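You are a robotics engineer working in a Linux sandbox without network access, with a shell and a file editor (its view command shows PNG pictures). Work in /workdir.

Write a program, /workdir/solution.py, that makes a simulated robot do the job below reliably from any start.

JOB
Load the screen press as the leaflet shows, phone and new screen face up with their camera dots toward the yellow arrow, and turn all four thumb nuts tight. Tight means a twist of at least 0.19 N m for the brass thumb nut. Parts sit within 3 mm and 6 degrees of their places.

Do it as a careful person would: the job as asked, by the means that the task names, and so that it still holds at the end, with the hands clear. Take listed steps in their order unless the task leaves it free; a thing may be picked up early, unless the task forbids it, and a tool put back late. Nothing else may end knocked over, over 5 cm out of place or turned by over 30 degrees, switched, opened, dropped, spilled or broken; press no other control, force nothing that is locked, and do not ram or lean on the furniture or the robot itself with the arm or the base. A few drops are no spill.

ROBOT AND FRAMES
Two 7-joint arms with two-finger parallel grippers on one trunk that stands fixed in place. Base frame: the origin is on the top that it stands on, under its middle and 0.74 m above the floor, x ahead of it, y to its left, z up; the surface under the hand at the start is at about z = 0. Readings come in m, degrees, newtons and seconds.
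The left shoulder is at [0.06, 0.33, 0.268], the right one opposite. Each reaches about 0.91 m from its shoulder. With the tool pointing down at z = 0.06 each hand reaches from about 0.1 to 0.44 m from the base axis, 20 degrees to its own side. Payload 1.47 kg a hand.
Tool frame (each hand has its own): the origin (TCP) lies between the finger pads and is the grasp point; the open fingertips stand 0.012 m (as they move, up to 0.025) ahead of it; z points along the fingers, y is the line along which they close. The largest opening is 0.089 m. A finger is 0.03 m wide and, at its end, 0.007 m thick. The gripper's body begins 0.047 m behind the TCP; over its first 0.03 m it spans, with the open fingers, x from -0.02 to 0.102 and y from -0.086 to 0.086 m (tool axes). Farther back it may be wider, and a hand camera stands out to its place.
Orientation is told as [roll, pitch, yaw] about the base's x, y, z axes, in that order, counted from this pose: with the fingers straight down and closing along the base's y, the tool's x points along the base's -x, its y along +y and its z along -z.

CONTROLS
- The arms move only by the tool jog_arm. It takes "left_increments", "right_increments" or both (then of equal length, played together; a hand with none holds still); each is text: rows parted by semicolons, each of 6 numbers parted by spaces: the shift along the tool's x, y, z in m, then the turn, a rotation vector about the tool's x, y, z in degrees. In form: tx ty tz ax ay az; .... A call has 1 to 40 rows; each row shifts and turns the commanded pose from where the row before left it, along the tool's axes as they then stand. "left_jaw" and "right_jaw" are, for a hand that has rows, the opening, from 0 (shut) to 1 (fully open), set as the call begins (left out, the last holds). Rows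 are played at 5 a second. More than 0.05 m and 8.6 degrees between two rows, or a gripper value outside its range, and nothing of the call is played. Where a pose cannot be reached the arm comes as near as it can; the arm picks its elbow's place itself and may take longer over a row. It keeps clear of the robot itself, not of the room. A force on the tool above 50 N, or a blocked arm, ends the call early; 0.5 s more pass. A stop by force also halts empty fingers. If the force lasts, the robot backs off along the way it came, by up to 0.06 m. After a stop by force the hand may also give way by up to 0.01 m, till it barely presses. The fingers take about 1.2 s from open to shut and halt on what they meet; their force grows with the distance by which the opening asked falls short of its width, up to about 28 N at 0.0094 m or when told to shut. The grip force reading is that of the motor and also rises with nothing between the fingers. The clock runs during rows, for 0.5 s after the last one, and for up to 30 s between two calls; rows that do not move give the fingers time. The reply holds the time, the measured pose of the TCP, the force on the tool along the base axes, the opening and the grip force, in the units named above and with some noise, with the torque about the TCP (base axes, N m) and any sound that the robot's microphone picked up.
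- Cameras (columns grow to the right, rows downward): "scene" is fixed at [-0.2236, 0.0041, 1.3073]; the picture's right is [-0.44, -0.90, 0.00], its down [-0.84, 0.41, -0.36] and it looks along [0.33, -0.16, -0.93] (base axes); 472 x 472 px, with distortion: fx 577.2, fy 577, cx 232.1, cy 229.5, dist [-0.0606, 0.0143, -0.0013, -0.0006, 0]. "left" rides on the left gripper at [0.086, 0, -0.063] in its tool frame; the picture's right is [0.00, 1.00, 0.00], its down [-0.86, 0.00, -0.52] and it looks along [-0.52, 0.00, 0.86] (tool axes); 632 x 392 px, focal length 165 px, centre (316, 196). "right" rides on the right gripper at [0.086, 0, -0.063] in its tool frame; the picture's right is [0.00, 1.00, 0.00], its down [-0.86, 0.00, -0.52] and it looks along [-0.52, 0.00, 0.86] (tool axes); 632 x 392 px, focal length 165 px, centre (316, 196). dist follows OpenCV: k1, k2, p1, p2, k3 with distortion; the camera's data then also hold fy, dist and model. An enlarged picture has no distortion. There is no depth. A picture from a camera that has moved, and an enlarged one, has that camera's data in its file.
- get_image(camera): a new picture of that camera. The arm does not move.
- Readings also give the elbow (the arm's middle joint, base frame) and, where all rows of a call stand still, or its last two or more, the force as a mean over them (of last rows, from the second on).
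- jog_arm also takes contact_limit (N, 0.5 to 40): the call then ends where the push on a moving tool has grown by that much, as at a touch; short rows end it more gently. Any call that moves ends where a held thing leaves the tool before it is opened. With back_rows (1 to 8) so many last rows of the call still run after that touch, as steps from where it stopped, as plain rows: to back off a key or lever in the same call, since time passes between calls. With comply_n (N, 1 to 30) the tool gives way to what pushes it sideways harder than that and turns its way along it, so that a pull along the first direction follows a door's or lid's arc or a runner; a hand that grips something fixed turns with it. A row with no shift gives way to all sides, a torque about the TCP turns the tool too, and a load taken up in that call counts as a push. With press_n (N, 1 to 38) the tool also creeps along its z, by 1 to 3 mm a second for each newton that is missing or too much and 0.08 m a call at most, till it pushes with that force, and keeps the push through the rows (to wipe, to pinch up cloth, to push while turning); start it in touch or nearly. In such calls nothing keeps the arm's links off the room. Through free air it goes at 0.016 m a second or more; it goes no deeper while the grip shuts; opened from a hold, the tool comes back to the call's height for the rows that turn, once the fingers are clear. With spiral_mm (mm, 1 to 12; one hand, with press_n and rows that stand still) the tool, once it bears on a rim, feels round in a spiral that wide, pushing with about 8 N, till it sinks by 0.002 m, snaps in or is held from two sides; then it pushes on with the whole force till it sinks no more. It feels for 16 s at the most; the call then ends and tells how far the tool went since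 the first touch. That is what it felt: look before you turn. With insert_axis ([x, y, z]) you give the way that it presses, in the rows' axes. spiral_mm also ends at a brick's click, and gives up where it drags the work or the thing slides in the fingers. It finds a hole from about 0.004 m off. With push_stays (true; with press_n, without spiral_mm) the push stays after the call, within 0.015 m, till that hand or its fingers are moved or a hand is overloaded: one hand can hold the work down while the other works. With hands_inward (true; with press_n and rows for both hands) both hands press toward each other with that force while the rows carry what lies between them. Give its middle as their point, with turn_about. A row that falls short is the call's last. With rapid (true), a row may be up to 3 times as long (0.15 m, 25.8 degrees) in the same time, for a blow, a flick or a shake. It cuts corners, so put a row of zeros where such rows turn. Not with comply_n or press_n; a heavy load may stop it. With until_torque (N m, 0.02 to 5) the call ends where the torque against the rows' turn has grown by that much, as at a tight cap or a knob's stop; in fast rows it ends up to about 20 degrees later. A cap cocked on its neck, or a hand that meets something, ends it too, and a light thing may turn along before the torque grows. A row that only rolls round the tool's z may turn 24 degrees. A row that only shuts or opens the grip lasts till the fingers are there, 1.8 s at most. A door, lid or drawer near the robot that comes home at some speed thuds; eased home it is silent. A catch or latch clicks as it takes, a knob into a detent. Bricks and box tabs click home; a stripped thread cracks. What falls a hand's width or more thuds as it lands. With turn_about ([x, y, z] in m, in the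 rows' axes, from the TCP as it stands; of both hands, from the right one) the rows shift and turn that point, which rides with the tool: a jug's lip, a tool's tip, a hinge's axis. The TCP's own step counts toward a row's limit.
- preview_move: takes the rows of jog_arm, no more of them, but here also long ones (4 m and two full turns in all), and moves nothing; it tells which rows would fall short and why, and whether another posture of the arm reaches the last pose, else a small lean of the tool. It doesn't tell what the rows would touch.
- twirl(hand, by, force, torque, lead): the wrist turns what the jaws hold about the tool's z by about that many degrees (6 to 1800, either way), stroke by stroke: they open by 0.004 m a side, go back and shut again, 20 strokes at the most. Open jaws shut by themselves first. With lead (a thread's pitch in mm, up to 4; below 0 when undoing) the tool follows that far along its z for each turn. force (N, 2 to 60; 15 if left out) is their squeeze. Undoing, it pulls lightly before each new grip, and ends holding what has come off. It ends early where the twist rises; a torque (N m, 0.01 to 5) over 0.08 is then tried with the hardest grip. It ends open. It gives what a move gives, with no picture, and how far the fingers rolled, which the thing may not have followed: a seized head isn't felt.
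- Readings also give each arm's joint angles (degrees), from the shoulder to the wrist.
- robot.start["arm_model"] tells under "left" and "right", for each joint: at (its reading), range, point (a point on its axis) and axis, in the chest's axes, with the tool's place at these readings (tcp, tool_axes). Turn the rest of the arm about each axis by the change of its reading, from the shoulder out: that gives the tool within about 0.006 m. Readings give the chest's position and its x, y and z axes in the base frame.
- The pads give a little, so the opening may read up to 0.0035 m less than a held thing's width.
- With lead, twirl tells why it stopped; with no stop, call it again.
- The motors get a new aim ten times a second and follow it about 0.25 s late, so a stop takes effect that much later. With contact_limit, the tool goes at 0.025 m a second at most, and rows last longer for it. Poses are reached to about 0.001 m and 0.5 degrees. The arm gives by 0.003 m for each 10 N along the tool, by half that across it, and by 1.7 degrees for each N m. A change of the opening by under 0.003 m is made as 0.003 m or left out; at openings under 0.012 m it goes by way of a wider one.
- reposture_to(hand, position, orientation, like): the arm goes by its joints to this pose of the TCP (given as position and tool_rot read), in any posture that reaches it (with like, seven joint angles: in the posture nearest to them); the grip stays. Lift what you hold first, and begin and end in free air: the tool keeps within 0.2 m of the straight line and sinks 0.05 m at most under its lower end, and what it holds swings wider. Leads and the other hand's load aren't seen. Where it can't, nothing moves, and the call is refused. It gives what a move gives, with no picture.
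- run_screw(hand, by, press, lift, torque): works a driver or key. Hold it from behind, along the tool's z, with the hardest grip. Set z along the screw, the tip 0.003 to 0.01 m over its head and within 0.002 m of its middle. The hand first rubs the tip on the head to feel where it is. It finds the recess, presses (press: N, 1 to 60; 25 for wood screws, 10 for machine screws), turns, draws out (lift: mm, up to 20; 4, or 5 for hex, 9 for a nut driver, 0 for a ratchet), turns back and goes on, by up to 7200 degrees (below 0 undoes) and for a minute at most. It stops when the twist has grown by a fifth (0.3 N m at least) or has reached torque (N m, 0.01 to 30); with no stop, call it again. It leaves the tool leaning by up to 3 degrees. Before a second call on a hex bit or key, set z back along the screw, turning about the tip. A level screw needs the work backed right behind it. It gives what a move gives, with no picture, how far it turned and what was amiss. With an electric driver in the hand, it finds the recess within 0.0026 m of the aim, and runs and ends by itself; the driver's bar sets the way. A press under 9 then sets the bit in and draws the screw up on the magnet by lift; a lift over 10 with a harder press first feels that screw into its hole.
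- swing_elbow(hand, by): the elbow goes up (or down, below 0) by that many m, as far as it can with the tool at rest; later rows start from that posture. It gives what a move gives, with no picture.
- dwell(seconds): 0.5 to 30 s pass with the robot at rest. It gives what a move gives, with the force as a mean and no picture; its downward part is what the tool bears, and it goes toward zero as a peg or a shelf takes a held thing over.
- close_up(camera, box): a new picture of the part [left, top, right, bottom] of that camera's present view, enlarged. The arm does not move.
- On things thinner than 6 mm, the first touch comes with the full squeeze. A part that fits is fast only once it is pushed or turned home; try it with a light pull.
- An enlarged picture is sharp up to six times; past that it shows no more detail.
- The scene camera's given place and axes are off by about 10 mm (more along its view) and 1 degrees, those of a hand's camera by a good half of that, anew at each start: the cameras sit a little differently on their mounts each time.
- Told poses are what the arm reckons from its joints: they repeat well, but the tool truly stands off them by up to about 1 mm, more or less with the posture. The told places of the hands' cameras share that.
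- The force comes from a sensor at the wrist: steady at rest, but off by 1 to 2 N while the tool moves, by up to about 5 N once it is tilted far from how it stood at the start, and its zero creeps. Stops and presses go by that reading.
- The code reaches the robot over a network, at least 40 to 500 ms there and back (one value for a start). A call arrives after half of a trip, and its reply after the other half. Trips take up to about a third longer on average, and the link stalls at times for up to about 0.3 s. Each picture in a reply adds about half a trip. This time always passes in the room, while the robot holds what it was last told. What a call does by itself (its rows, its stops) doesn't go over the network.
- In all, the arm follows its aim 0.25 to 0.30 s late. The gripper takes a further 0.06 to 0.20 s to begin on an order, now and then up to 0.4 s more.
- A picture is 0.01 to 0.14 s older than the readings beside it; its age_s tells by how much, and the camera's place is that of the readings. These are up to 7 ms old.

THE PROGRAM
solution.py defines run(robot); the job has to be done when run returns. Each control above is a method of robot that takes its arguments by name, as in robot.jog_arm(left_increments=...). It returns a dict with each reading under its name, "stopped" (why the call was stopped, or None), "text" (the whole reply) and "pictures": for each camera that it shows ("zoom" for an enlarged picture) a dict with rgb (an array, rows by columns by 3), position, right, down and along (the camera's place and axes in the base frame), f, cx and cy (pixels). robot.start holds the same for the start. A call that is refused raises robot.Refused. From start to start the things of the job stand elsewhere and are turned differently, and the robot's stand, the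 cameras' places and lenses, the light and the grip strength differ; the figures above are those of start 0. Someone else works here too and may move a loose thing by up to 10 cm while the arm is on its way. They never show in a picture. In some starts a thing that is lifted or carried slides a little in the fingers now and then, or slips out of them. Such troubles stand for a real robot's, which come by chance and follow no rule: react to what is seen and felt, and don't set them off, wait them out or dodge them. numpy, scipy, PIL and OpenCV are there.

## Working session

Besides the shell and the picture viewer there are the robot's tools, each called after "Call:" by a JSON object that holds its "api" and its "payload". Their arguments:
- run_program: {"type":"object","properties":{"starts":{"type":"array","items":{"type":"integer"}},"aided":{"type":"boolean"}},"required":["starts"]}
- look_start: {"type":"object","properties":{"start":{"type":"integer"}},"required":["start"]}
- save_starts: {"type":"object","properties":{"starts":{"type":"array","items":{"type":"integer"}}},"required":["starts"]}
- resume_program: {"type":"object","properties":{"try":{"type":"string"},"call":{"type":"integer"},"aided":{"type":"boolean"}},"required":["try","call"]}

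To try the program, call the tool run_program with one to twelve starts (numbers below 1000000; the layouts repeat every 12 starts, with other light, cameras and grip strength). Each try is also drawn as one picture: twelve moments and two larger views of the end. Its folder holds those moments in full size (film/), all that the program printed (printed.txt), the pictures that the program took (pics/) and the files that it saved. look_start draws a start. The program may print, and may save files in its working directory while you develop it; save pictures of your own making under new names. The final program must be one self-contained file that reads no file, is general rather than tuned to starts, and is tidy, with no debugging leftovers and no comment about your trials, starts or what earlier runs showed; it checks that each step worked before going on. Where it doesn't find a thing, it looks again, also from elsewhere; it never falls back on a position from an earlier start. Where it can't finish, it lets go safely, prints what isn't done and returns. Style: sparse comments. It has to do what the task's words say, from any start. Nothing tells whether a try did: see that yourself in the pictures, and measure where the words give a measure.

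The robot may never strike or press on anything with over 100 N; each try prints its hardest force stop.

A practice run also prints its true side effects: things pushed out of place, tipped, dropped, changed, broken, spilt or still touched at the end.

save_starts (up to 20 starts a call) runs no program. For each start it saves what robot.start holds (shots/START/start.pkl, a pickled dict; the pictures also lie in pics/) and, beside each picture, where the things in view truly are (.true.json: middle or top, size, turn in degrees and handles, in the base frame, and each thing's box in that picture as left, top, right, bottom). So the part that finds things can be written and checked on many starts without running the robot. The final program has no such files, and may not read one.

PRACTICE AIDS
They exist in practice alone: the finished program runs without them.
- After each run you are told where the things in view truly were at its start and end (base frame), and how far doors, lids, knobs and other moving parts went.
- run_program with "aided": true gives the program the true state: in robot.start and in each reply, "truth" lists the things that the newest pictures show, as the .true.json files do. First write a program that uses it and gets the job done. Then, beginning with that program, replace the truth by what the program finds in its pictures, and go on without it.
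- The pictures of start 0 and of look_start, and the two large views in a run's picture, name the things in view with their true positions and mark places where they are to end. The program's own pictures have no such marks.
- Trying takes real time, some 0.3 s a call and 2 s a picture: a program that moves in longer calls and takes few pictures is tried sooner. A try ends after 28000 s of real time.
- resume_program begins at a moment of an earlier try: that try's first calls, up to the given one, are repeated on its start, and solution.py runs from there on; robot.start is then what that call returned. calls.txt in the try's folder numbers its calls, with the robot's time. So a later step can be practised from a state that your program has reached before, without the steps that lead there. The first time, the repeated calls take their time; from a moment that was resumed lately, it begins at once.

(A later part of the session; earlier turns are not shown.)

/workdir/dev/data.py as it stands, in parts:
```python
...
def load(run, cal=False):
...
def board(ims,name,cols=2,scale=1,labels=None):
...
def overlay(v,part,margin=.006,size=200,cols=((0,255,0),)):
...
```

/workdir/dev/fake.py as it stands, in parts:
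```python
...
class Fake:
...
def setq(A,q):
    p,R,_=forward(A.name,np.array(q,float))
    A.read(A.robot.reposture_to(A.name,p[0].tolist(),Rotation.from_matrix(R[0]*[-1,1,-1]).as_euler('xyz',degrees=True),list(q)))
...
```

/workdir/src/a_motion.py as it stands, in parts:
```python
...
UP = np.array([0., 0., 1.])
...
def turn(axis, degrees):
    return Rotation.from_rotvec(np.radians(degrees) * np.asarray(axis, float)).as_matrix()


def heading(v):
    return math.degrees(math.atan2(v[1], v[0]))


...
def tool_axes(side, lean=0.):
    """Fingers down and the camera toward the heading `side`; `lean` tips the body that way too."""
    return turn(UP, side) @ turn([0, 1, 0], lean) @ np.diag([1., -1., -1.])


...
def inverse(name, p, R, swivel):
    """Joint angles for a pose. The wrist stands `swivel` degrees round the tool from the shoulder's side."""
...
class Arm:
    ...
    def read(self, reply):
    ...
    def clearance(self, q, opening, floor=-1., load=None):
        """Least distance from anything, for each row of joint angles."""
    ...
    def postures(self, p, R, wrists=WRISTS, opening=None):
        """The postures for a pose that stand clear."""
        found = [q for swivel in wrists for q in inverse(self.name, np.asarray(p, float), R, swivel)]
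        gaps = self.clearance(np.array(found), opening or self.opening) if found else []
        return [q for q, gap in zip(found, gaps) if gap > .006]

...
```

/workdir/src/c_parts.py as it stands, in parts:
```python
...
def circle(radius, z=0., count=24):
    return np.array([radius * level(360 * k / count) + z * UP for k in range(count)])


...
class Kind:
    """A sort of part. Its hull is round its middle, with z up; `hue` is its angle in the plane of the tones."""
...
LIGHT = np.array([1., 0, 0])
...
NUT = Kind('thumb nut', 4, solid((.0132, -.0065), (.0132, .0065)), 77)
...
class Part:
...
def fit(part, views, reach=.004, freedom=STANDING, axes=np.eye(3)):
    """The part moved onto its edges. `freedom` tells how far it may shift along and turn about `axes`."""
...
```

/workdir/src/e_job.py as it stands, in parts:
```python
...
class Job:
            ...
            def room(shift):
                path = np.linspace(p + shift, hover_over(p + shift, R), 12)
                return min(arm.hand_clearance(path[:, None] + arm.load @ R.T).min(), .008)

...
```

```bash
cd /workdir && ls; ls runs | tail -30; cat runs/026_start27/printed.txt | cut -c1-200 | head -330
```

```text
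__pycache__
build.sh
dev
pics
runs
shots
solution.py
src
start0
v
009_start0
010_start0
011_start1
012_start12
012_start13
012_start14
012_start15
012_start16
012_start17
013_start18
013_start19
013_start20
013_start21
013_start22
013_start23
014_start18
015_start6
016_start27
017_start27
018_start27
019_start27
020_start27
021_start27
022_start27
023_start27
024_start27
025_start27
026_start25
026_start27
027_start27
calibrated left 20 [-1.9  2.3  1.1] [-0.02 -0.13  0.57] [ 0.2316 -0.1721  0.016 ] 0.06 [-0.02  0.08] rms 0.14
calibrated right 32 [2.  3.3 1.4] [0.34 0.28 0.26] [ 0.2311 -0.1714  0.016 ] -0.0 [-0.    0.05] rms 0.19
leaflet (array([ 0.4508, -0.1574,  0.    ]), -0.1401633634324368, np.float64(0.4060477385704099))
red peg [ 0.4   -0.256  0.016] 0.8
  seen right [ 0.4001 -0.2565  0.0159] [ 0.1 -0.1  0.2] 0.78 2
  near -120 0 True [ 1.1  1.  -2.4] 0.95 [ 0.2 -0.2 -0.2] 0.77 [ 143.  -33. -116.  125.  138.  -48.   -6.]
   held [ 0.39  0.15 -0.05] [-0.  -0.1  0. ] 0.81 0.0082
   held [-0.26  0.23 -0.17] [ 0.   0.1 -0. ] 0.75 0.0082
   held [0.59 0.09 0.06] [ 0.   0.3 -0. ] 0.72 0.0082
   lower [-0.49  0.91  9.89] [-0.  -0.3  0. ]
   lower [0.71 0.21 9.39] [-0.2  0.   0.1]
   lower [-0.79  1.61  9.99] [-0.2 -0.1  0.8]
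   lower [ 0.31 -1.09  9.79] [-0.1 -0.2  0.5]
   lower [0.61 1.01 9.79] [-0.4  0.   0.4]
   lower [-1.39  0.11  9.49] [-0.4 -0.1  0.1]
   lower [ 1.51 -0.69 -0.41] [1.2 1.  0.8]
  seated -167 short -0.4 [106.  -6. -48. 158. 169. -27.  56.]
  check [ 0.8 -0.2 -0.1] 0.58 t 183.5
red peg [ 0.396 -0.094  0.016] 0.92
  seen right [ 0.3961 -0.0942  0.016 ] [0.4 0.  0.1] 0.78 2
  near 120 0 True [ 0.4 -0.4 -1.6] 0.95 [ 0.2  0.1 -0.5] 0.78 [ -0.  38.  50. 109. 143. -51. 128.]
   held [-0.1  -1.03 -0.15] [-0.  -0.1 -0. ] 0.74 0.0082
   held [-0.56 -1.16  0.05] [-0.  -0.6  0. ] 0.74 0.0082
   held [-1.03  0.3  -0.12] [ 0.  -0.7 -0. ] 0.67 0.0082
   lower [0.22 0.52 9.51] [-0.2 -0.4 -0.2]
   lower [ 0.62 -0.78  1.01] [-0.1 -4.  -0.2]
  seated -140 short 1.0 [-53.  13. 104. 156. 154. -30.  35.]
  check [ 0.2 -0.3 -0. ] 0.4 t 238.8
red peg [0.414 0.01  0.015] 0.9
  seen left [0.4141 0.0083 0.0159] [-0.3 -1.2  0.6] 0.77 2
  near -60 0 True [-0.6  1.  -3. ] 0.9 [ 0.1 -0.1 -0.9] 0.74 [ 41.  16.   1. 126.   0.  38. -17.]
   held [-0.57  0.72  0.14] [ 0.  -0.3  0. ] 0.79 0.0082
   held [-0.4   0.79  0.36] [-0.  -0.6 -0. ] 0.82 0.0082
   held [-0.86  0.63  0.25] [ 0.  -0.7 -0. ] 0.74 0.0082
   lower [ 0.02  0.28 -0.42] [0.3 0.2 0.4]
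  seated 37 short -0.4 [ 67.  23.   0. 119.  -1.  38. 105.]
  check [-0.6 -0.3 -0. ] 0.5 t 293.0
red peg [0.402 0.06  0.016] 0.75
  seen left [0.4017 0.0598 0.0166] [0.1 0.2 0.5] 0.84 2
  near 105 0 True [ 0.5 -1.3 -3.3] 0.94 [0. 0. 0.] 0.75 [ 47.   9.  -8. 136.   2.  35. 141.]
   held [0.83 0.51 0.31] [-0.  -0.6 -0. ] 0.7 0.0082
   held [0.76 0.55 0.3 ] [ 0.  -0.5 -0. ] 0.71 0.0082
   held [1.01 0.43 0.43] [ 0. -1. -0.] 0.75 0.0082
   lower [ 0.19 -0.15 10.2 ] [-0.   0.4 -0.1]
   lower [ 1.79 -0.35 10.5 ] [-0.3  0.4  0.1]
   lower [0.29 0.45 1.5 ] [ 1.4 -1.4 -0.1]
  seated 22 short 1.5 [ 62.  28.   1. 112.  -1.  40.  87.]
  check [-0.6 -0.6 -0.1] 0.72 t 354.4
bed mat [ 0.15  -0.043  0.015] 0.92
  seen right [ 0.149  -0.0427  0.0142] [-0.7 -0.2 -0.5] 0.82 2
  near -9 0 True [0.3 0.2 0.7] 0.78 [ 0.  0. -0.] 0.8 [ 18.  27.  68. 136. 139. -41. -54.]
   held [ 0.16 -0.31 -1.03] [0.1 0.1 0.2] 0.71 0.0581
   held [-1.64 -0.81  0.21] [ 0.1 -1.9  0.3] 0.61 0.0581
   held [-0.04 -1.26  0.32] [ 0.1 -0.9 -0.1] 0.73 0.0581
   lower [-0.42 -0.86  1.69] [ 0.2 -0.4  0.5]
  seated 0 short 1.7 [-26.  20.  82. 150. 141. -33. -91.]
  check [-0.6  0.   0.1] 0.8 t 404.5
phone [0.163 0.046 0.017] 0.95
  seen left [0.1635 0.0457 0.0171] [ 0.3 -0.2 -0.2] 0.91 2
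  near -9 0 True [ 0.5 -0.4  0.7] 0.9 [ 0.1 -0.2 -0.2] 0.87 [ 70. -11.   0. 162.  -0.  29.  61.]
   held [ 0.16  0.36 -0.57] [ 0.  -0.2  0.1] 0.91 0.0581
   held [-0.01  0.4  -0.26] [ 0.  -0.3 -0.1] 0.89 0.0581
   held [-0.59  0.13 -0.28] [ 0.1 -0.3  0.2] 0.94 0.0581
   lower [ 0.85  0.44 -0.46] [ 0.2 -0.2  1.2]
  seated 0 short -0.5 [ 69.  27.   2. 114.  -1.  39.  72.]
  check [0.4 0.1 0.5] 0.92 t 451.5
new screen [ 0.184 -0.285  0.014] 0.89
refused right [-124.   24.   93.  128.  151.  -57.  -59.] [-121.   34.  155.  163.  162.  -50. -130.] [ 0.184 -0.285  0.125] it found no way there; nothing moved
refused right [-121.   30.  123.  146.  155.  -54.  -93.] [-121.   34.  155.  163.  162.  -50. -130.] [ 0.184 -0.285  0.125] it found no way there; nothing moved
refused right [-114.   36.  136.  155.  154.  -54. -105.] [-121.   34.  155.  163.  162.  -50. -130.] [ 0.184 -0.285  0.125] it found no way there; nothing moved
refused right [-114.   36.  136.  155.  154.  -54. -105.] [-117.   35.  145.  159.  158.  -52. -118.] [ 0.209 -0.293  0.136] it found no way there; nothing moved
refused right [  61.  -34.  -26.  163.  161.  -50. -129.] [ 61. -34. -26. 163. 161. -50. -79.] [ 0.184 -0.285  0.125] it found no way there; nothing moved
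  seen right [ 0.1844 -0.285   0.0142] [0.2 0.  0.5] 0.9 1
  near 0 0 True [ 0.   0.1 -0.6] 0.91 [ 0.   0.  -0.4] 0.89 [  65.  -18.  -34.  167.  159.  -30. -129.]
   held [ 0.   -0.57 -0.32] [-0.   0.2 -0.1] 0.91 0.0581
   held [-0.12 -0.66  0.07] [-0.1 -0.2 -0. ] 0.87 0.0581
   held [-0.69 -0.41  0.29] [-0.  -0.2  0. ] 0.86 0.0581
   lower [-0.17 -0.26  0.03] [-0.2  0.2 -0.1]
  seated 0 short 0.0 [152. -17. -98. 149. 147. -33. -98.]
  check [-0.1 -0.   0. ] 0.88 t 508.6
cushion pad [ 0.185 -0.375  0.015] 0.78
  seen right [ 0.1849 -0.3756  0.0154] [-0.3 -0.6  0.2] 0.82 1
refused right [  24.  -34.  -28.  163.  160.  -50. -167.] [ -60.  -34.   25.  163. -162.  -49.  130.] [ 0.185 -0.376  0.125] it found no way there; nothing moved
refused right [-18. -34.  -1. 163.  -1. -50. -19.] [ -60.  -34.   25.  163. -162.  -49.  130.] [ 0.185 -0.376  0.125] it found no way there; nothing moved
refused right [-36. -33.   9. 163. -81. -48.  55.] [ -60.  -34.   25.  163. -162.  -49.  130.] [ 0.185 -0.376  0.125] it found no way there; nothing moved
refused right [ -47.  -33.   16.  163. -122.  -48.   92.] [ -60.  -34.   25.  163. -162.  -49.  130.] [ 0.185 -0.376  0.125] it found no way there; nothing moved
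refused right [ -54.  -34.   21.  163. -141.  -49.  110.] [ -60.  -34.   25.  163. -162.  -49.  130.] [ 0.185 -0.376  0.125] it found no way there; nothing moved
refused right [ -58.  -34.   24.  163. -151.  -50.  119.] [ -60.  -34.   25.  163. -162.  -49.  130.] [ 0.185 -0.376  0.125] it found no way there; nothing moved
refused right [ 112.   37. -150.  164. -157.  -51.  122.] [ 112.   37. -150.  164. -157.  -51.   72.] [ 0.185 -0.376  0.125] it found no way there; nothing moved
  seen right [ 0.1847 -0.3752  0.0158] [-0.3  0.4  0.4] 0.83 1
  near 0 0 True [ 0.8 -0.2  0.3] 0.78 [ 0.5 -0.1  0.5] 0.74 [ 103.   22. -138.  168. -152.  -32.  119.]
   held [ 0.39 -0.49  0.45] [-0.1  0.5  0.5] 0.75 0.0581
   held [-0.2  -0.22  1.58] [-0.1  0.2 -0.1] 0.82 0.0581
refused right [ 115.   43. -114.  117. -141.  -85.  121.] [ 118.  -20.  -63.  144.  156.  -47. -107.] [ 0.231 -0.171  0.125] it found no way there; nothing moved
refused right [ 115.   43. -114.  117. -141.  -85.  121.] [117.  12. -89. 131.   7. -66.   7.] [ 0.536 -0.047  0.566] it found no way there; nothing moved
refused right [116.  10. -87. 131.   8. -66.   5.] [ 118.  -20.  -63.  144.  156.  -47. -107.] [ 0.231 -0.171  0.125] it found no way there; nothing moved
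refused right [116.  10. -87. 131.   8. -66.   5.] [117.  -5. -75. 138.  82. -57. -51.] [ 0.535 -0.242  0.32 ] it found no way there; nothing moved
   held [ 0.35 -0.38  2.58] [-0.1 -1.1  0. ] 0.72 0.0581
   lower [ 0.38 -0.17  1.47] [ 0.6 -0.1  0.9]
  seated 0 short 1.5 [149. -18. -95. 149. 148. -34. -99.]
  check [-0.   0.7  0.2] 0.78 t 588.7
pressure plate [ 0.185 -0.465  0.017] 0.94
  seen right [ 0.185  -0.4649  0.0168] [-0.1 -0.  -0.1] 0.85 2
  near 0 0 True [ 0.2 -0.2  0.3] 0.93 [-0.  -0.1 -0.1] 0.87 [  8.  -9. -50. 157. 166. -30. 151.]
   held [ 0.47 -0.48 -0.33] [-0.   0.1  0.3] 0.81 0.0581
   held [ 0.49 -0.76 -0.28] [ 0.   0.3 -0. ] 0.86 0.0581
   held [ 0.02 -0.78 -0.05] [ 0.  -0.1  0.1] 0.75 0.0581
   lower [-0.38  0.01 -0.45] [-0.   0.1  0.7]
  seated 0 short -0.4 [148. -17. -93. 149. 148. -34. -99.]
  check [0.4 0.7 0.3] 0.81 t 640.2
white sleeve [ 0.4   -0.147  0.012] 0.92
  seen right [ 0.3995 -0.1477  0.0127] [-0.4 -0.5  0.3] 0.92 2
  near -120 0 True [ 0.4  0.3 -0.7] 0.85 [ 0.  -0.  -0.1] 0.88 [-11.  36.  54. 115. 142. -49.   4.]
   held [-0.19  1.    0.46] [ 0.   0.3 -0. ] 0.79 0.0136
   held [-0.33  0.77  0.84] [0.  0.3 0. ] 0.79 0.0136
refused right [-17.  30.  60. 112. 148. -56.  -1.] [ 89. -27. -35. 157. 160. -48. 154.] [ 0.186 -0.22   0.125] it found no way there; nothing moved
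   held [ 0.17 -0.66  0.36] [-0.   0.1 -0. ] 0.85 0.0136
   lower [ 0.23 -0.28  0.01] [ 0.3 -0.5  0.1]
  seated 97 short 0.0 [ 87. -10. -40. 160. 167. -29. 141.]
  check [-0.5  0.1  0.3] 0.73 t 694.7
white sleeve [ 0.27  -0.057  0.012] 0.94
  seen right [ 0.2706 -0.057   0.0121] [ 0.3 -0.2 -0.4] 0.91 2
  near 180 0 True [-0.7 -0.1  0.7] 0.93 [ 0.  -0.  -0.1] 0.91 [  8.  29.  57. 125. 144. -44.  89.]
   held [ 0.71  0.52 -0.27] [ 0.   0.4 -0. ] 0.87 0.0136
   held [ 0.49  0.63 -0.25] [0.  0.7 0. ] 0.73 0.0136
   held [-0.02 -0.69 -0.01] [0.  0.5 0. ] 0.83 0.0136
   lower [-0.21 -0.37 46.44] [-0.  -0.  -0.2]
   lower [ 1.49 -1.07 -0.76] [0.2 0.1 0.4]
  seated 90 short -0.8 [-43.  15.  80. 147. 151. -33. 150.]
  check [ 0.7 -0.1  0.1] 0.74 t 751.8
white sleeve [0.433 0.145 0.012] 0.91
  seen left [0.435  0.1461 0.0121] [ 2.5  1.1 -0.4] 0.93 2
  near 120 0 True [ 0.1 -0.  -0.4] 0.85 [-0.  -0.  -0.2] 0.89 [ 22.   8.   4. 140.  -1.  33. 146.]
   held [ 0.25 -0.32  0.6 ] [ 0.   0.3 -0. ] 0.75 0.0136
   held [-0.07 -0.31  0.65] [0.  0.1 0. ] 0.79 0.0136
   held [-0.13 -0.21  0.94] [ 0.   0.2 -0. ] 0.84 0.0136
   lower [0.47 0.09 0.1 ] [0.  0.  0.4]
  seated -87 short 0.1 [ 74.  16.   0. 129.  -1.  35. -12.]
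  check [0.  0.3 0.1] 0.72 t 800.5
white sleeve [0.313 0.218 0.012] 0.93
  seen left [0.3135 0.2184 0.0125] [ 0.1 -0.   0.1] 0.91 2
  near -15 0 True [ 0.2 -0.  -0.1] 0.93 [ 0.   0.  -0.2] 0.91 [ 24. -18.  -1. 168.  -0.  30.   9.]
   held [0.39 0.47 0.07] [ 0.  -0.5  0. ] 0.85 0.0139
   held [ 0.4  -0.07  0.14] [-0.  -0.6 -0. ] 0.84 0.0139
   held [0.57 0.27 0.71] [-0.  -0.1 -0. ] 0.86 0.0139
   lower [ 0.23 -0.44 -0.35] [ 0.  -0.2  0.2]
  seated 99 short -0.3 [ 63.  21.   2. 121.  -1.  38. 164.]
  check [-0.3  0.5  0.2] 0.73 t 851.3
cross bar [ 0.295 -0.333  0.017] 0.86
  seen right [ 0.2953 -0.3332  0.0156] [ 0.8 -0.1 -1.2] 0.81 2
  near -86 0 True [ 0.1  1.2 -0.9] 0.77 [ 0.1  0.7 -0.5] 0.81 [104. -18. -93. 149. 147. -35. -55.]
   held [-0.41  0.29 -1.91] [-0.  -0.4  0.2] 0.74 0.018
   held [-1.65  0.24  1.35] [-0.  -1.2  0. ] 0.8 0.018
   held [-0.99  0.06 -0.12] [-0.  -0.1 -0.1] 0.79 0.018
   lower [ 0.18 -0.02  4.3 ] [ 0.5  0.5 -0.1]
   lower [ 0.58  0.78 -1.  ] [0.6 0.6 1.5]
  seated -90 short -1.0 [125. -12. -66. 153. 160. -33. -13.]
  check [-0.1  0.5 -0.4] 0.64 t 907.0
cross bar [ 0.337 -0.33   0.017] 0.79
  seen right [ 0.3373 -0.33    0.0156] [ 0.6 -0.5 -1.3] 0.83 2
  near -86 0 True [-0.3  1.2 -0.6] 0.79 [-0.1  0.5 -0.2] 0.78 [ 119.  -24. -106.  141.  142.  -39.  -51.]
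   held [-0.74  0.34 -0.56] [0.  1.1 0.1] 0.78 0.018
   held [-1.95  0.28  1.54] [-0. -1. -0.] 0.82 0.018
   held [-0.42 -0.89  0.61] [-0.  -0.2  0.1] 0.81 0.018
   lower [ 0.48 -0.04 20.8 ] [0.1 0.  0.4]
   lower [ 0.28 -0.34 20.9 ] [-0.3  0.3  0.7]
   lower [-0.52  0.76 20.9 ] [0.1 0.4 0.6]
   lower [ 0.08 -1.24  4.9 ] [0.2 0.  1. ]
   lower [ 0.48 -0.94  4.4 ] [-0.1  0.1 -0.1]
   lower [-0.02 -0.84  7.9 ] [ 0.3 -0.2 -0.3]
   lower [ 0.98 -0.94 -0.4 ] [-0.2  0.1  1.1]
  seated 90 short -0.4 [ 151.  -19. -104.  141.  149.  -38.  161.]
  check [ 0.5  0.3 -0.3] 0.7 t 1008.9
thumb nut [ 0.295 -0.563  0.011] 0.84
  seen right [ 0.2948 -0.5633  0.0074] [-0.2 -0.5 -3.7] 0.53 2
  near 15 0 True [-4.7 -1.4 -6. ] 0.62 [ 0.4  0.1 -0.6] 0.51 [  87.  -30. -119.  129.  139.  -42.  162.]
TROUBLE the thumb nut has moved
thumb nut [ 0.073 -0.514  0.006] 0.8
  seen right [ 0.0742 -0.5142  0.0071] [1.3 0.1 1. ] 0.63 2
  near 120 0 True [ 2.  -3.9 -4.7] 0.66 [-0.2 -0.1 -0.4] 0.58 [-10. -12. -66. 158. 157. -30.   5.]
TROUBLE the thumb nut has moved
thumb nut [ 0.074 -0.514  0.007] 0.63
  seen right [ 0.0745 -0.5142  0.0068] [ 0.3 -0.  -0.4] 0.56 2
  near -165 0 True [ 3.8  0.8 -4.1] 0.6 [-0.2  0.1 -0.1] 0.56 [ -8. -13. -67. 158. 155. -30. -68.]
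TROUBLE the thumb nut has moved
thumb nut [ 0.486 -0.497  0.006] 0.67
  seen right [ 0.4849 -0.4969  0.0068] [-1.1  0.2  0.7] 0.54 2
  near -90 0 True [ 0.8  5.1 -5.4] 0.57 [ 0.4 -0.  -0.4] 0.5 [-22.  15.   0. 132.  -0.  34.  68.]
TROUBLE the thumb nut has moved
thumb nut [ 0.347 -0.441  0.006] 0.63
  seen right [ 0.3529 -0.4465  0.0119] [ 6.1 -5.8  5.6] 0.59 2
  near -165 0 True [ 4.   0.4 -4.2] 0.63 [ 0.  -0.2 -0.4] 0.55 [ 105.  -30. -113.  133.  138.  -43.    8.]
TROUBLE the thumb nut has moved
thumb nut [ 0.295 -0.563  0.007] 0.53
  seen right [ 0.2956 -0.5638  0.0062] [ 0.8 -0.5 -1.2] 0.52 2
  near 120 0 True [ 2.2 -3.9 -4.6] 0.58 [-0.2  0.  -0.2] 0.55 [  86.  -32. -117.  130.  137.  -43.   59.]
TROUBLE the thumb nut has moved
thumb nut [ 0.296 -0.564  0.006] 0.52
  seen right [ 0.295  -0.5635  0.0067] [-0.6  0.3  0.5] 0.59 2
  near 45 0 True [-3.7 -3.3 -5.4] 0.63 [ 0.1  0.1 -0.4] 0.55 [  87.  -31. -119.  129.  138.  -43.  133.]
TROUBLE the thumb nut has moved
thumb nut [ 0.295 -0.564  0.007] 0.59
  seen right [ 0.2951 -0.5636  0.007 ] [ 0.1 -0.1  0.2] 0.57 2
  near 120 0 True [ 2.4 -4.1 -5.4] 0.59 [-0.2  0.2 -0.5] 0.54 [  87.  -31. -118.  129.  138.  -43.   58.]
TROUBLE the thumb nut has moved
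Not done: the thumb nut does not go in
```

View /workdir/start0/pics/000_scene.png

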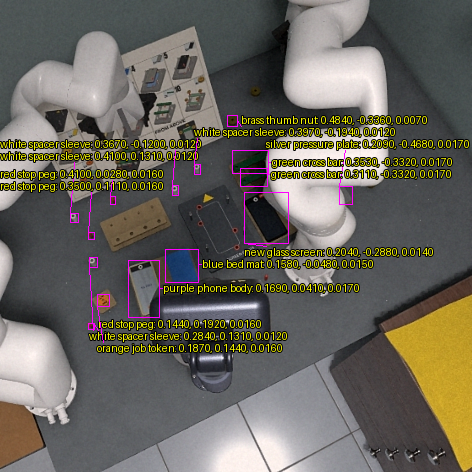

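```bash
cd /workdir && cat dev/data.py dev/t23.py dev/t24.py dev/t22.py dev/fake.py dev/last.py; python - <<'E'
import json,glob
for f in sorted(glob.glob('shots/*/pics/*right.true.json'))[:2]:
    d=json.load(open(f))
    print(f)
    for t in (d if isinstance(d,list) else d.get('things',d)):
        if 'nut' in str(t)[:80]: print(t)
E
```

```text
exec(open('/workdir/dev/fake.py').read())
from PIL import Image
def keep(v): pass
def load(run, cal=False):
    d=glob.glob(f'/workdir/runs/{run}')[0] if glob.glob(f'/workdir/runs/{run}') else glob.glob(f'/workdir/runs/*_start{run}')[-1]
    K=pickle.load(open(d+'/views.pkl','rb'))
    eyes={n:types.SimpleNamespace(offset=np.zeros(6),gains=np.ones(3,np.float32),arm=types.SimpleNamespace(name=n)) for n in ('left','right')}
    V=[]
    for k in K:
        e=eyes[k['arm']]; e.arm.p,e.arm.R,e.arm.opening=k['tool']
        if cal: e.offset=K[[i for i,j in enumerate(K) if j['arm']==k['arm']][-1]]['offset']
        p,R=k['told']
        v=View(dict(rgb=cv2.imdecode(np.frombuffer(k['rgb'],np.uint8),1),f=k['f'],cx=k['centre'][0]+.5,cy=k['centre'][1]+.5,position=p,right=R[:,0],down=R[:,1],along=R[:,2]),e)
        v.tag,v.truth,v.n,v.arm,v.q=k['tag'],k['truth'],k['n'],k['arm'],k['q']; V.append(v)
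    for n in eyes:
        S=[v for v in V if v.arm==n and v.tag=="survey"]
        if S: balance(eyes[n],S[:4])
    return V,eyes
def board(ims,name,cols=2,scale=1,labels=None):
    ims=[np.ascontiguousarray(np.clip(i,0,255).astype(np.uint8)) for i in ims]
    ims=[cv2.cvtColor(i,cv2.COLOR_GRAY2RGB) if i.ndim==2 else i for i in ims]
    if scale!=1: ims=[cv2.resize(i,None,fx=scale,fy=scale,interpolation=cv2.INTER_AREA if scale<1 else cv2.INTER_CUBIC) for i in ims]
    h=max(i.shape[0] for i in ims); w=max(i.shape[1] for i in ims)
    W=np.zeros((h*((len(ims)+cols-1)//cols),w*cols,3),np.uint8)
    for k,i in enumerate(ims):
        if labels: cv2.putText(i,str(labels[k]),(3,12),0,.4,(255,255,0),1)
        W[h*(k//cols):h*(k//cols)+i.shape[0],w*(k%cols):w*(k%cols)+i.shape[1]]=i
    Image.fromarray(W).save('/workdir/v/'+name+'.png')
def overlay(v,part,margin=.006,size=200,cols=((0,255,0),)):
    parts=part if isinstance(part,list) else [part]
    uv=v.pixel(parts[0].at(parts[0].kind.hull)); c=(uv.min(0)+uv.max(0))/2; r=np.ptp(uv,axis=0).max()/2+margin/v.grain(parts[0].p); k=size/2/r
    M=np.array([[k,0,size/2-k*c[0]],[0,k,size/2-k*c[1]]]); im=cv2.warpAffine(v.rgb,M,(size,size),flags=cv2.INTER_CUBIC)
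    im=(255*(im/255.)**.7).astype(np.uint8)
    for part,col in zip(parts,cols):
        for P,t in part.edges():
            pts,_=outline(v,part.at(P),48)
            for q in v.pixel(pts)@M[:,:2].T+M[:,2]: cv2.circle(im,tuple((q*16).astype(int)),10,col,-1,cv2.LINE_AA,4)
    return im
def loadc(s):
    V,eyes=load(f'01[23]_start{s}'); C=pickle.load(open('/workdir/dev/cal.pkl','rb'))
    for n in eyes: eyes[n].offset=C[s,n][0]
    for v in V: v.correct()
    return V,{n:Part(PRESS,*C[s,n][1:]) for n in eyes}
BY={'mat':MAT,'body':PHONE,'screen':SCREEN,'pad':PAD,'plate':PLATE,'bar':BAR,'peg':PEG,'sleeve':SLEEVE,'nut':NUT,'token':TOKEN}
def true_part(t):
    k=BY[t['name'].split()[-1]]
    return Part(k,np.r_[t['centre'][:2],t['foot_top_z'][0]+k.height/2],turn(UP,t['yaw']+90*(t['size'][1]>.1)))
def ortho(v,part,z,hx,hy,cell):
    X,Y=np.meshgrid(np.arange(-hx,hx,cell),np.arange(hy,-hy,-cell)); uv=v.pixel(part.at(np.dstack([X,Y,0*X+z]))).astype(np.float32)
    return cv2.remap(v.rgb,uv,None,cv2.INTER_CUBIC)
def visits(V):
    for a,b in zip(V,V[1:]):
        if a.tag.startswith('hover') and b.tag.startswith('near'):
            T=[t for t in a.truth if t['name']==a.tag[6:]]
            t=min(T,key=lambda t:np.linalg.norm(t['centre']-a.tool[0]),default=None)
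            if t and np.linalg.norm((t['centre']-a.tool[0])[:2])<.004: yield a,b,true_part(t)
exec(open('dev/data.py').read())
V,E=load(sys.argv[1],True)
S=[v for v in V if any(v.tag.startswith(t) for t in sys.argv[2].split(','))]
S=S[int(sys.argv[3]):int(sys.argv[4])]
board([(255*(v.rgb/255.)**.7) for v in S],'a',3,.666,[str(v.n)+' '+v.tag for v in S])
exec(open('dev/data.py').read())
V,E=load('026_start27',True); S=[v for v in V if 'thumb' in v.tag]
for i in range(0,12,3):
    vs=S[i:i+3]; res=[]
    for r in (.0115,.012,.0125,.013):
        for h in (.011,.012,.013,.014):
            k=Kind('n',1,solid((r,-h/2),(r,h/2)),77); f=fit(Part(k,np.r_[vs[0].tool[0][:2],h/2]),vs,.003,(.003,.003,.0002,0,0,0)); res.append((round(f.match,2),r,h))
    print(sorted(res)[::-1][:4])
exec(open('dev/data.py').read())
LF=pickle.load(open('dev/leaf.pkl','rb'))
def park(self):
    p = np.array([.32, .37, .17] if self.name == 'left' else [.27, -.55, .16])
    setq(self,[q for side in range(0, 360, 45) for q in self.postures(p, tool_axes(side), (0, -150, 150))][0])
for s in map(int,sys.argv[1:]):
    J=Job(Fake(s%12)); J.room.leaflet=LF[s]
    for a in J.arms[::-1]: a.press=Part(PRESS,[.232,-.172,.016]); park(a)
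    J.loose=[true_part(t) for t in pickle.load(open(glob.glob(f'runs/01[23]_start{s}')[0]+'/things.pkl','rb')) if t['name'].split()[-1] in BY]
    for p in J.loose:
        if p.kind.label and p.R[0,0]<0: p.R=p.R@turn(UP,180)
    out=[];t0=time.time()
    for place in list(J.todo):
        c=[p for p in J.loose if p.kind is place.kind]
        if c:
            try:
                way,direct=J.plan_grip(c[0],place); lean=-math.degrees(math.asin(way.R[2,0]))
                if not direct or abs(lean)>1 or min(abs(wrap(way.arm.swivel(way.postures[0])-u)) for u in way.arm.usual)>3: out.append((place.kind.name,c[0].p.round(3).tolist(),way.arm.name,direct,round(lean),round(way.arm.swivel(way.postures[0]))))
            except Trouble as e: out.append((str(e),c[0].p.round(3).tolist()))
            J.loose.remove(c[0])
        J.fitted.append(place)
    print(s,'%.1fs'%(time.time()-t0),out,flush=True)
import pickle,time,sys,json,glob
for f in sorted(glob.glob('/workdir/src/[a-z]_*.py'))+['/workdir/src/dev.py']: exec(compile(open(f).read(),f,'exec'))
class Fake:
    class Refused(Exception): pass
    verbose=False
    def __init__(s,i): s.start=pickle.load(open(f'/workdir/shots/{i}/start.pkl','rb')); s.st=dict(s.start); s.n=0
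    def reposture_to(s,hand,position,orientation,like):
        s.n+=1
        if s.verbose: print('   ',hand,np.round(position,3),np.round(orientation),np.round(like))
        s.st.update({hand+'_position':position,hand+'_tool_rot':orientation,hand+'_joint angles':like}); return dict(s.st)
def setq(A,q):
    p,R,_=forward(A.name,np.array(q,float))
    A.read(A.robot.reposture_to(A.name,p[0].tolist(),Rotation.from_matrix(R[0]*[-1,1,-1]).as_euler('xyz',degrees=True),list(q)))
def arms(i=0):
    rb=Fake(i); room=Room(); L,R=Arm(rb,'left',room),Arm(rb,'right',room); L.other,R.other=R,L
    return rb,room,L,R
from PIL import Image
import glob,sys
d=sorted(glob.glob('/workdir/runs/*'))[-1]; n=int(sys.argv[1]); c=int(sys.argv[2]) if sys.argv[2:] else 3; w,h=1264//c,784//c
fs=sorted(f for f in glob.glob(d+'/pics/*.png') if 'scene' not in f and '/000_' not in f)[-n:]
W=Image.new('RGB',(w*c,h*((n+c-1)//c)))
for k,f in enumerate(fs): W.paste(Image.open(f).resize((w,h),Image.LANCZOS),(w*(k%c),h*(k//c)))
W.save('/workdir/v/a.png')
shots/0/pics/000_right.true.json
{'name': 'brass thumb nut', 'centre': [0.484, -0.336, 0.007], 'size': [0.027, 0.027, 0.013], 'yaw': 79.0, 'tilt': 0, 'foot_top_z': [0.0, 0.013], 'box': [385, 159, 399, 172]}
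shots/1/pics/000_right.true.json
```

```bash
cd /workdir && cat > dev/t25.py <<'E'
exec(open('dev/data.py').read())
V,E=load('026_start27',True); S=[v for v in V if 'thumb' in v.tag]
ims=[]
for i in range(0,12,3):
    vs=S[i:i+3]
    f=fit(Part(NUT,np.r_[vs[0].tool[0][:2],.0065]),vs,.003,(.003,.003,.0002,0,0,0))
    ims+=[overlay(v,f,.005,300) for v in vs]
board(ims,'a',3)
E
python dev/t25.py
```

```text
(no output)
```

View /workdir/v/a.png

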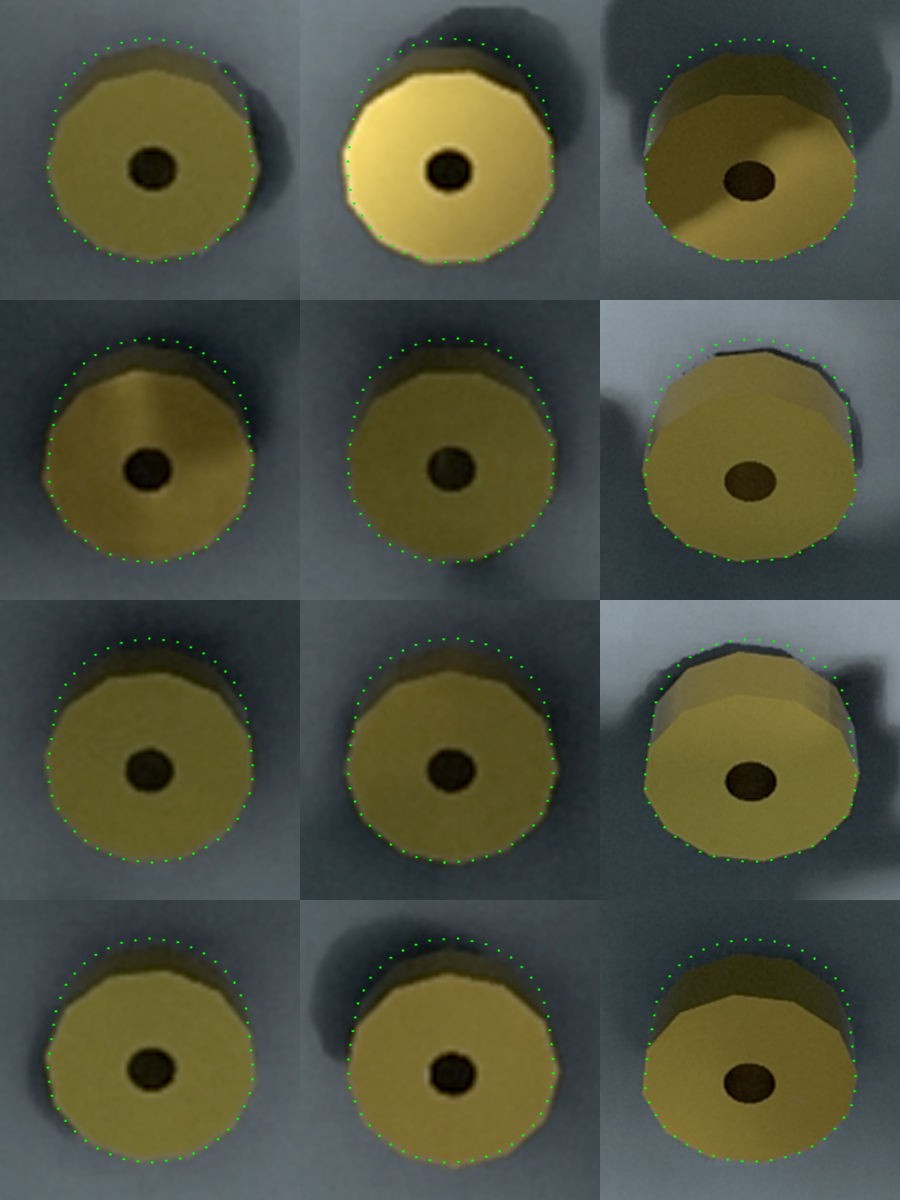

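```bash
cd /workdir && cat > dev/t25.py <<'E'
exec(open('dev/data.py').read())
V,E=load('026_start27',True); S=[v for v in V if 'thumb' in v.tag]
ims=[]
class P2(Part):
    pass
def mk(r,z0,rb):
    k=Kind('n',1,np.r_[circle(r,z0-.0065,12),circle(r,.0065,12)],77); k.rb=rb; return k
old=Part.edges
def edges(self):
    k=self.kind
    return [(k.hull,k.tint),(circle(k.rb,.0065),-LIGHT)]
Part.edges=edges
for i in range(0,12,3):
    vs=S[i:i+3]; res=[]
    for r in (.013,.0133,.0135,.0138):
        for z0 in (.002,.003,.004,.005):
            for rb in (.003,):
                k=mk(r,z0,rb)
                for a in (0,15):
                    f=fit(Part(k,np.r_[vs[0].tool[0][:2],.0065],turn(UP,a)),vs,.003,(.003,.003,.001,0,0,.2)); res.append((round(f.match,2),r,z0,rb,round(f.p[2],4),round(heading(f.R[:,0])),f))
    res.sort(key=lambda r:-r[0]); print([r[:-1] for r in res[:5]])
    ims+=[overlay(v,res[0][-1],.005,300) for v in vs]
board(ims,'a',3)
E
python dev/t25.py
```

```text
[(np.float64(0.86), 0.0135, 0.004, 0.003, np.float64(0.0064), -1), (np.float64(0.85), 0.0133, 0.004, 0.003, np.float64(0.0064), -1), (np.float64(0.85), 0.0138, 0.004, 0.003, np.float64(0.0064), 0), (np.float64(0.85), 0.0138, 0.005, 0.003, np.float64(0.0063), 0), (np.float64(0.84), 0.0135, 0.005, 0.003, np.float64(0.0064), -1)]
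[(np.float64(0.86), 0.0133, 0.003, 0.003, np.float64(0.0065), -9), (np.float64(0.86), 0.0133, 0.003, 0.003, np.float64(0.0065), 18), (np.float64(0.86), 0.0133, 0.004, 0.003, np.float64(0.0064), -8), (np.float64(0.86), 0.0135, 0.003, 0.003, np.float64(0.0065), -9), (np.float64(0.86), 0.0135, 0.003, 0.003, np.float64(0.0065), 18)]
[(np.float64(0.89), 0.0135, 0.004, 0.003, np.float64(0.0062), -9), (np.float64(0.89), 0.0135, 0.004, 0.003, np.float64(0.0062), 21), (np.float64(0.89), 0.0138, 0.004, 0.003, np.float64(0.0061), -9), (np.float64(0.89), 0.0138, 0.004, 0.003, np.float64(0.0061), 20), (np.float64(0.87), 0.0133, 0.003, 0.003, np.float64(0.0064), -9)]
[(np.float64(0.83), 0.0135, 0.004, 0.003, np.float64(0.0061), 7), (np.float64(0.83), 0.0135, 0.004, 0.003, np.float64(0.0061), 8), (np.float64(0.82), 0.0133, 0.004, 0.003, np.float64(0.0061), 7), (np.float64(0.82), 0.0133, 0.004, 0.003, np.float64(0.0061), 8), (np.float64(0.81), 0.0133, 0.003, 0.003, np.float64(0.0062), 6)]
```

View /workdir/v/a.png

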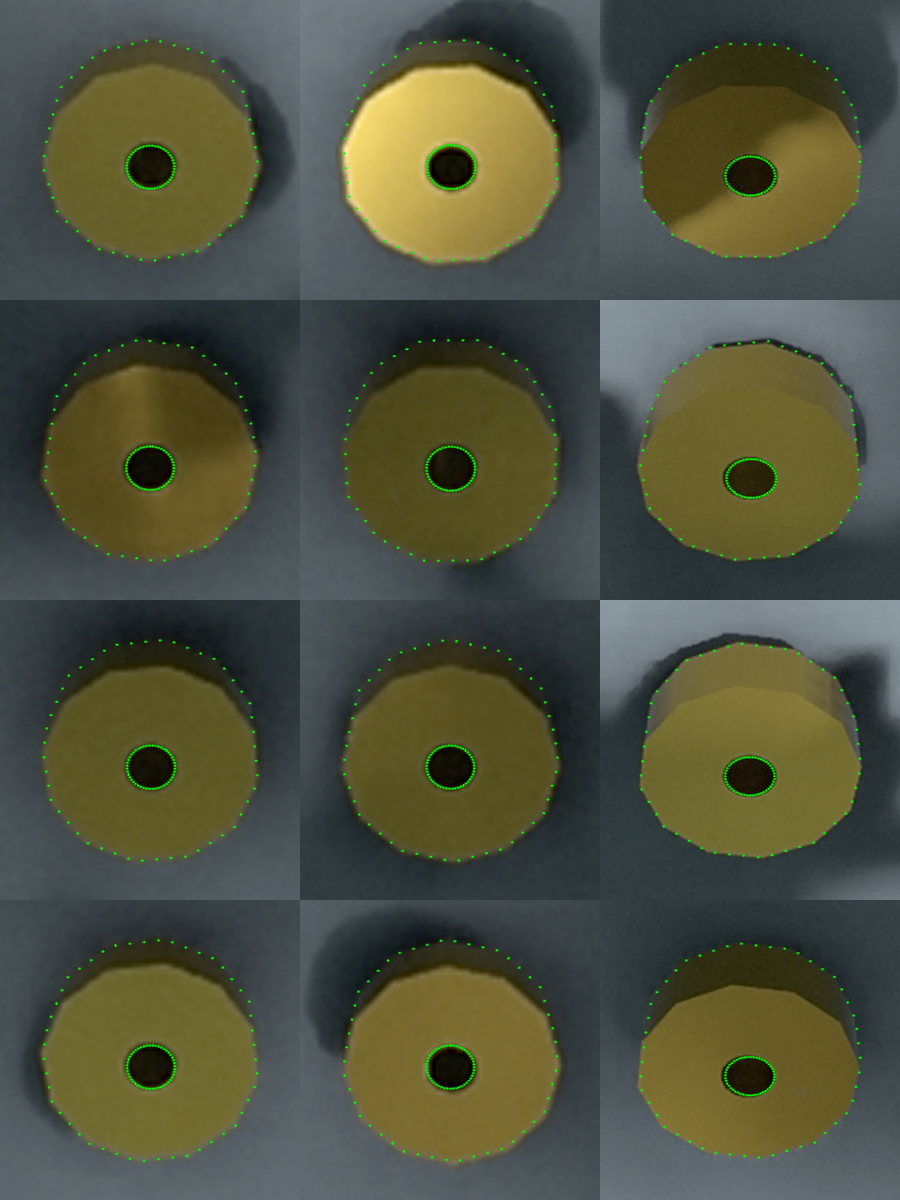

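```bash
cd /workdir && grep -l spiral runs/*/calls.txt; grep -l twirl runs/*/calls.txt; ls runs/026_start27; sed -n 60,100p runs/026_start27/calls.txt | cut -c1-220; cat runs/026_start27/pics/$(ls runs/026_start27/pics | grep json | sed -n 30p) | head -c 900; grep -h -i -A3 twirl runs/00*/printed.txt | head -40 | cut -c1-300
```

```text
runs/010_start0/calls.txt
calls.txt
film
film.png
pics
printed.txt
solution.py
views.pkl
60 101.1 s jog_arm
61 102.4 s jog_arm
62 103.8 s jog_arm
63 105.1 s jog_arm
64 106.5 s jog_arm
65 108.6 s jog_arm
66 108.8 s close_up
67 110.9 s jog_arm
68 111.1 s close_up
69 113.8 s reposture_to
70 114.0 s preview_move
71 114.2 s close_up
72 115.9 s jog_arm
73 117.3 s jog_arm
74 118.6 s jog_arm
75 119.9 s jog_arm
76 121.3 s jog_arm
77 122.6 s jog_arm
78 123.8 s jog_arm
79 125.1 s jog_arm
80 126.2 s jog_arm
81 127.6 s jog_arm
82 128.9 s jog_arm
83 130.2 s jog_arm
84 131.6 s jog_arm
85 132.8 s jog_arm
86 134.2 s jog_arm
87 135.3 s jog_arm
88 136.7 s jog_arm
89 138.0 s jog_arm
90 139.3 s jog_arm
91 140.7 s jog_arm
92 141.9 s jog_arm
93 143.2 s jog_arm
94 144.4 s jog_arm
95 145.7 s jog_arm
96 147.1 s jog_arm
97 148.4 s jog_arm
98 149.8 s jog_arm
99 151.0 s jog_arm
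100 152.3 s jog_arm
{"position": [0.0812, -0.2081, 0.1879], "right": [-0.2184, 0.9759, -0.0058], "down": [0.836, 0.1902, 0.5146], "along": [0.5033, 0.1076, -0.8574], "f": 396.6, "cx": 317.9, "cy": 228.8, "age_s": 0.038}
```

```bash
cd /workdir && cat > dev/t26.py <<'E'
exec(open('dev/data.py').read())
J=Job(Fake(3)); a=J.right
J.room.leaflet=pickle.load(open('dev/leaf.pkl','rb'))[15]
setq(J.left,[q for side in range(0, 360, 45) for q in J.left.postures([.32,.37,.17], tool_axes(side), (0, -150, 150))][0])
for xy in ([.185,-.376],[.184,-.285],[.185,-.465],[.204,-.378]):
  for sw in (-175,-165,-150,-143,-135,-120,-105,-90,-60,-25,0,25,90,120,135,150,165):
    out=[]
    for z in (.125,.04):
        for q in inverse('right',np.r_[xy,z],tool_axes(0),sw):
            out.append((z,q.round().astype(int).tolist(),round(float(a.clearance(q[None],.07)[0]),3)))
    if out: print(xy,sw,[o for o in out if o[1][1]<0] or out)
E
python dev/t26.py | cut -c1-200
```

```text
[0.185, -0.376] -143 [(0.125, [27, -36, -30, 163, 158, -51, -163], 0.005), (0.04, [34, -17, -41, 168, 155, -27, -163], 0.007)]
[0.185, -0.376] -135 [(0.125, [36, -40, -35, 164, 153, -53, -155], -0.0), (0.04, [41, -20, -46, 169, 149, -29, -155], 0.003)]
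[0.185, -0.376] -120 [(0.125, [50, -49, -42, 166, 144, -60, -140], -0.008), (0.04, [53, -27, -53, 171, 138, -33, -140], -0.002)]
[0.185, -0.376] -105 [(0.125, [64, -61, -47, 168, 137, -69, -125], -0.011), (0.04, [63, -37, -60, 174, 127, -40, -125], -0.004)]
[0.185, -0.376] -90 [(0.125, [77, -76, -51, 171, 130, -82, -110], -0.009), (0.04, [73, -55, -68, 177, 114, -56, -110], -0.013)]
[0.185, -0.376] 90 [(0.125, [-117, -76, 51, 171, -130, -82, 70], -0.011), (0.04, [-114, -55, 68, 177, -114, -56, 70], -0.013)]
[0.185, -0.376] 120 [(0.125, [-91, -49, 42, 166, -144, -60, 100], -0.004), (0.04, [-93, -27, 53, 171, -138, -33, 100], -0.002)]
[0.185, -0.376] 135 [(0.125, [-76, -40, 35, 164, -153, -53, 115], 0.004), (0.04, [-82, -20, 46, 169, -149, -29, 115], 0.003)]
[0.185, -0.376] 150 [(0.125, [-60, -34, 25, 163, -162, -49, 130], 0.015), (0.04, [-67, -15, 36, 168, -160, -26, 130], 0.008)]
[0.185, -0.376] 165 [(0.04, [-46, -12, 21, 167, -170, -25, 145], 0.008)]
[0.184, -0.285] -165 [(0.04, [46, -12, -20, 167, 170, -25, -145], 0.006)]
[0.184, -0.285] -150 [(0.125, [59, -34, -25, 163, 162, -50, -130], 0.014), (0.04, [66, -15, -35, 168, 160, -26, -130], 0.006)]
[0.184, -0.285] -143 [(0.125, [67, -36, -30, 164, 158, -51, -123], 0.009), (0.04, [73, -17, -40, 168, 155, -27, -123], 0.006)]
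[0.184, -0.285] -135 [(0.125, [76, -40, -34, 164, 153, -53, -115], 0.003), (0.04, [81, -20, -45, 169, 149, -29, -115], 0.002)]
[0.184, -0.285] -120 [(0.125, [90, -49, -41, 166, 145, -60, -100], -0.005), (0.04, [93, -27, -52, 171, 139, -33, -100], -0.003)]
[0.184, -0.285] -105 [(0.125, [104, -61, -47, 169, 137, -69, -85], -0.011), (0.04, [103, -37, -59, 174, 127, -40, -85], -0.006)]
[0.184, -0.285] -90 [(0.125, [117, -76, -51, 171, 131, -82, -70], -0.012), (0.04, [113, -55, -68, 177, 114, -56, -70], -0.013)]
[0.184, -0.285] 90 [(0.125, [-77, -76, 51, 171, -131, -82, 110], -0.011), (0.04, [-73, -55, 68, 177, -114, -56, 110], -0.013)]
[0.184, -0.285] 120 [(0.125, [-50, -49, 41, 166, -145, -60, 140], -0.009), (0.04, [-53, -27, 52, 171, -139, -33, 140], -0.003)]
[0.184, -0.285] 135 [(0.125, [-36, -40, 34, 164, -153, -53, 155], -0.001), (0.04, [-41, -20, 45, 169, -149, -29, 155], 0.002)]
[0.185, -0.465] -165 [(0.125, [-17, -19, -24, 153, 169, -45, 148], 0.066), (0.04, [23, -5, -66, 157, 169, -26, 148], 0.049)]
[0.185, -0.465] -150 [(0.125, [5, -24, -40, 154, 159, -47, 163], 0.052), (0.04, [35, -11, -73, 158, 157, -27, 163], 0.046)]
[0.185, -0.465] -120 [(0.125, [34, -44, -56, 158, 138, -59, -167], 0.041), (0.04, [44, -26, -75, 162, 133, -35, -167], 0.045)]
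[0.185, -0.465] -105 [(0.125, [46, -60, -60, 160, 128, -71, -152], 0.014), (0.04, [49, -39, -76, 165, 120, -45, -152], 0.042)]
[0.185, -0.465] -90 [(0.04, [55, -70, -81, 168, 103, -72, -137], 0.017)]
[0.185, -0.465] -25 [(0.125, [-74, -69, 32, 176, 31, 72, -72], 0.01)]
[0.185, -0.465] 0 [(0.125, [-47, -62, 0, 178, 0, 64, -47], 0.027)]
[0.185, -0.465] 25 [(0.125, [-20, -69, -32, 176, -31, 72, -22], -0.028)]
[0.185, -0.465] 90 [(0.04, [-149, -70, 81, 168, -103, -72, 43], 0.017)]
[0.185, -0.465] 120 [(0.125, [-129, -44, 56, 158, -138, -59, 73], 0.039), (0.04, [-139, -26, 75, 162, -133, -35, 73], 0.045)]
[0.185, -0.465] 135 [(0.125, [-116, -33, 50, 156, -148, -52, 88], 0.042), (0.04, [-135, -17, 74, 160, -145, -30, 88], 0.045)]
[0.185, -0.465] 150 [(0.125, [-100, -24, 40, 154, -159, -47, 103], 0.048), (0.04, [-129, -11, 73, 158, -157, -27, 103], 0.046)]
[0.185, -0.465] 165 [(0.125, [-77, -19, 24, 153, -169, -45, 118], 0.063), (0.04, [-117, -5, 66, 157, -169, -26, 118], 0.049)]
[0.204, -0.378] -150 [(0.125, [25, -30, -30, 160, 161, -48, -168], 0.024), (0.04, [38, -13, -47, 164, 159, -26, -168], 0.023)]
[0.204, -0.378] -143 [(0.125, [33, -33, -35, 160, 156, -50, -161], 0.019), (0.04, [45, -15, -52, 165, 154, -27, -161], 0.02)]
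[0.204, -0.378] -135 [(0.125, [42, -37, -40, 161, 151, -52, -153], 0.013), (0.04, [52, -18, -55, 166, 148, -29, -153], 0.017)]
[0.204, -0.378] -120 [(0.125, [56, -47, -47, 163, 142, -59, -138], 0.007), (0.04, [61, -26, -61, 168, 136, -33, -138], 0.014)]
[0.204, -0.378] -105 [(0.125, [69, -60, -52, 166, 133, -70, -123], 0.005), (0.04, [70, -37, -66, 171, 124, -41, -123], 0.013)]
[0.204, -0.378] -90 [(0.125, [81, -78, -55, 168, 126, -85, -108], 0.006), (0.04, [78, -59, -74, 174, 110, -60, -108], -0.004)]
[0.204, -0.378] 90 [(0.125, [-118, -78, 55, 168, -126, -85, 72], 0.006), (0.04, [-115, -59, 74, 174, -110, -60, 72], -0.004)]
[0.204, -0.378] 120 [(0.125, [-93, -47, 47, 163, -142, -59, 102], 0.009), (0.04, [-98, -26, 61, 168, -136, -33, 102], 0.014)]
[0.204, -0.378] 135 [(0.125, [-79, -37, 40, 161, -151, -52, 117], 0.016), (0.04, [-89, -18, 55, 166, -148, -29, 117], 0.017)]
[0.204, -0.378] 150 [(0.125, [-62, -30, 30, 160, -161, -48, 132], 0.027), (0.04, [-75, -13, 47, 164, -159, -26, 132], 0.023)]
[0.204, -0.378] 165 [(0.04, [-54, -9, 30, 163, -169, -25, 147], 0.025)]
```

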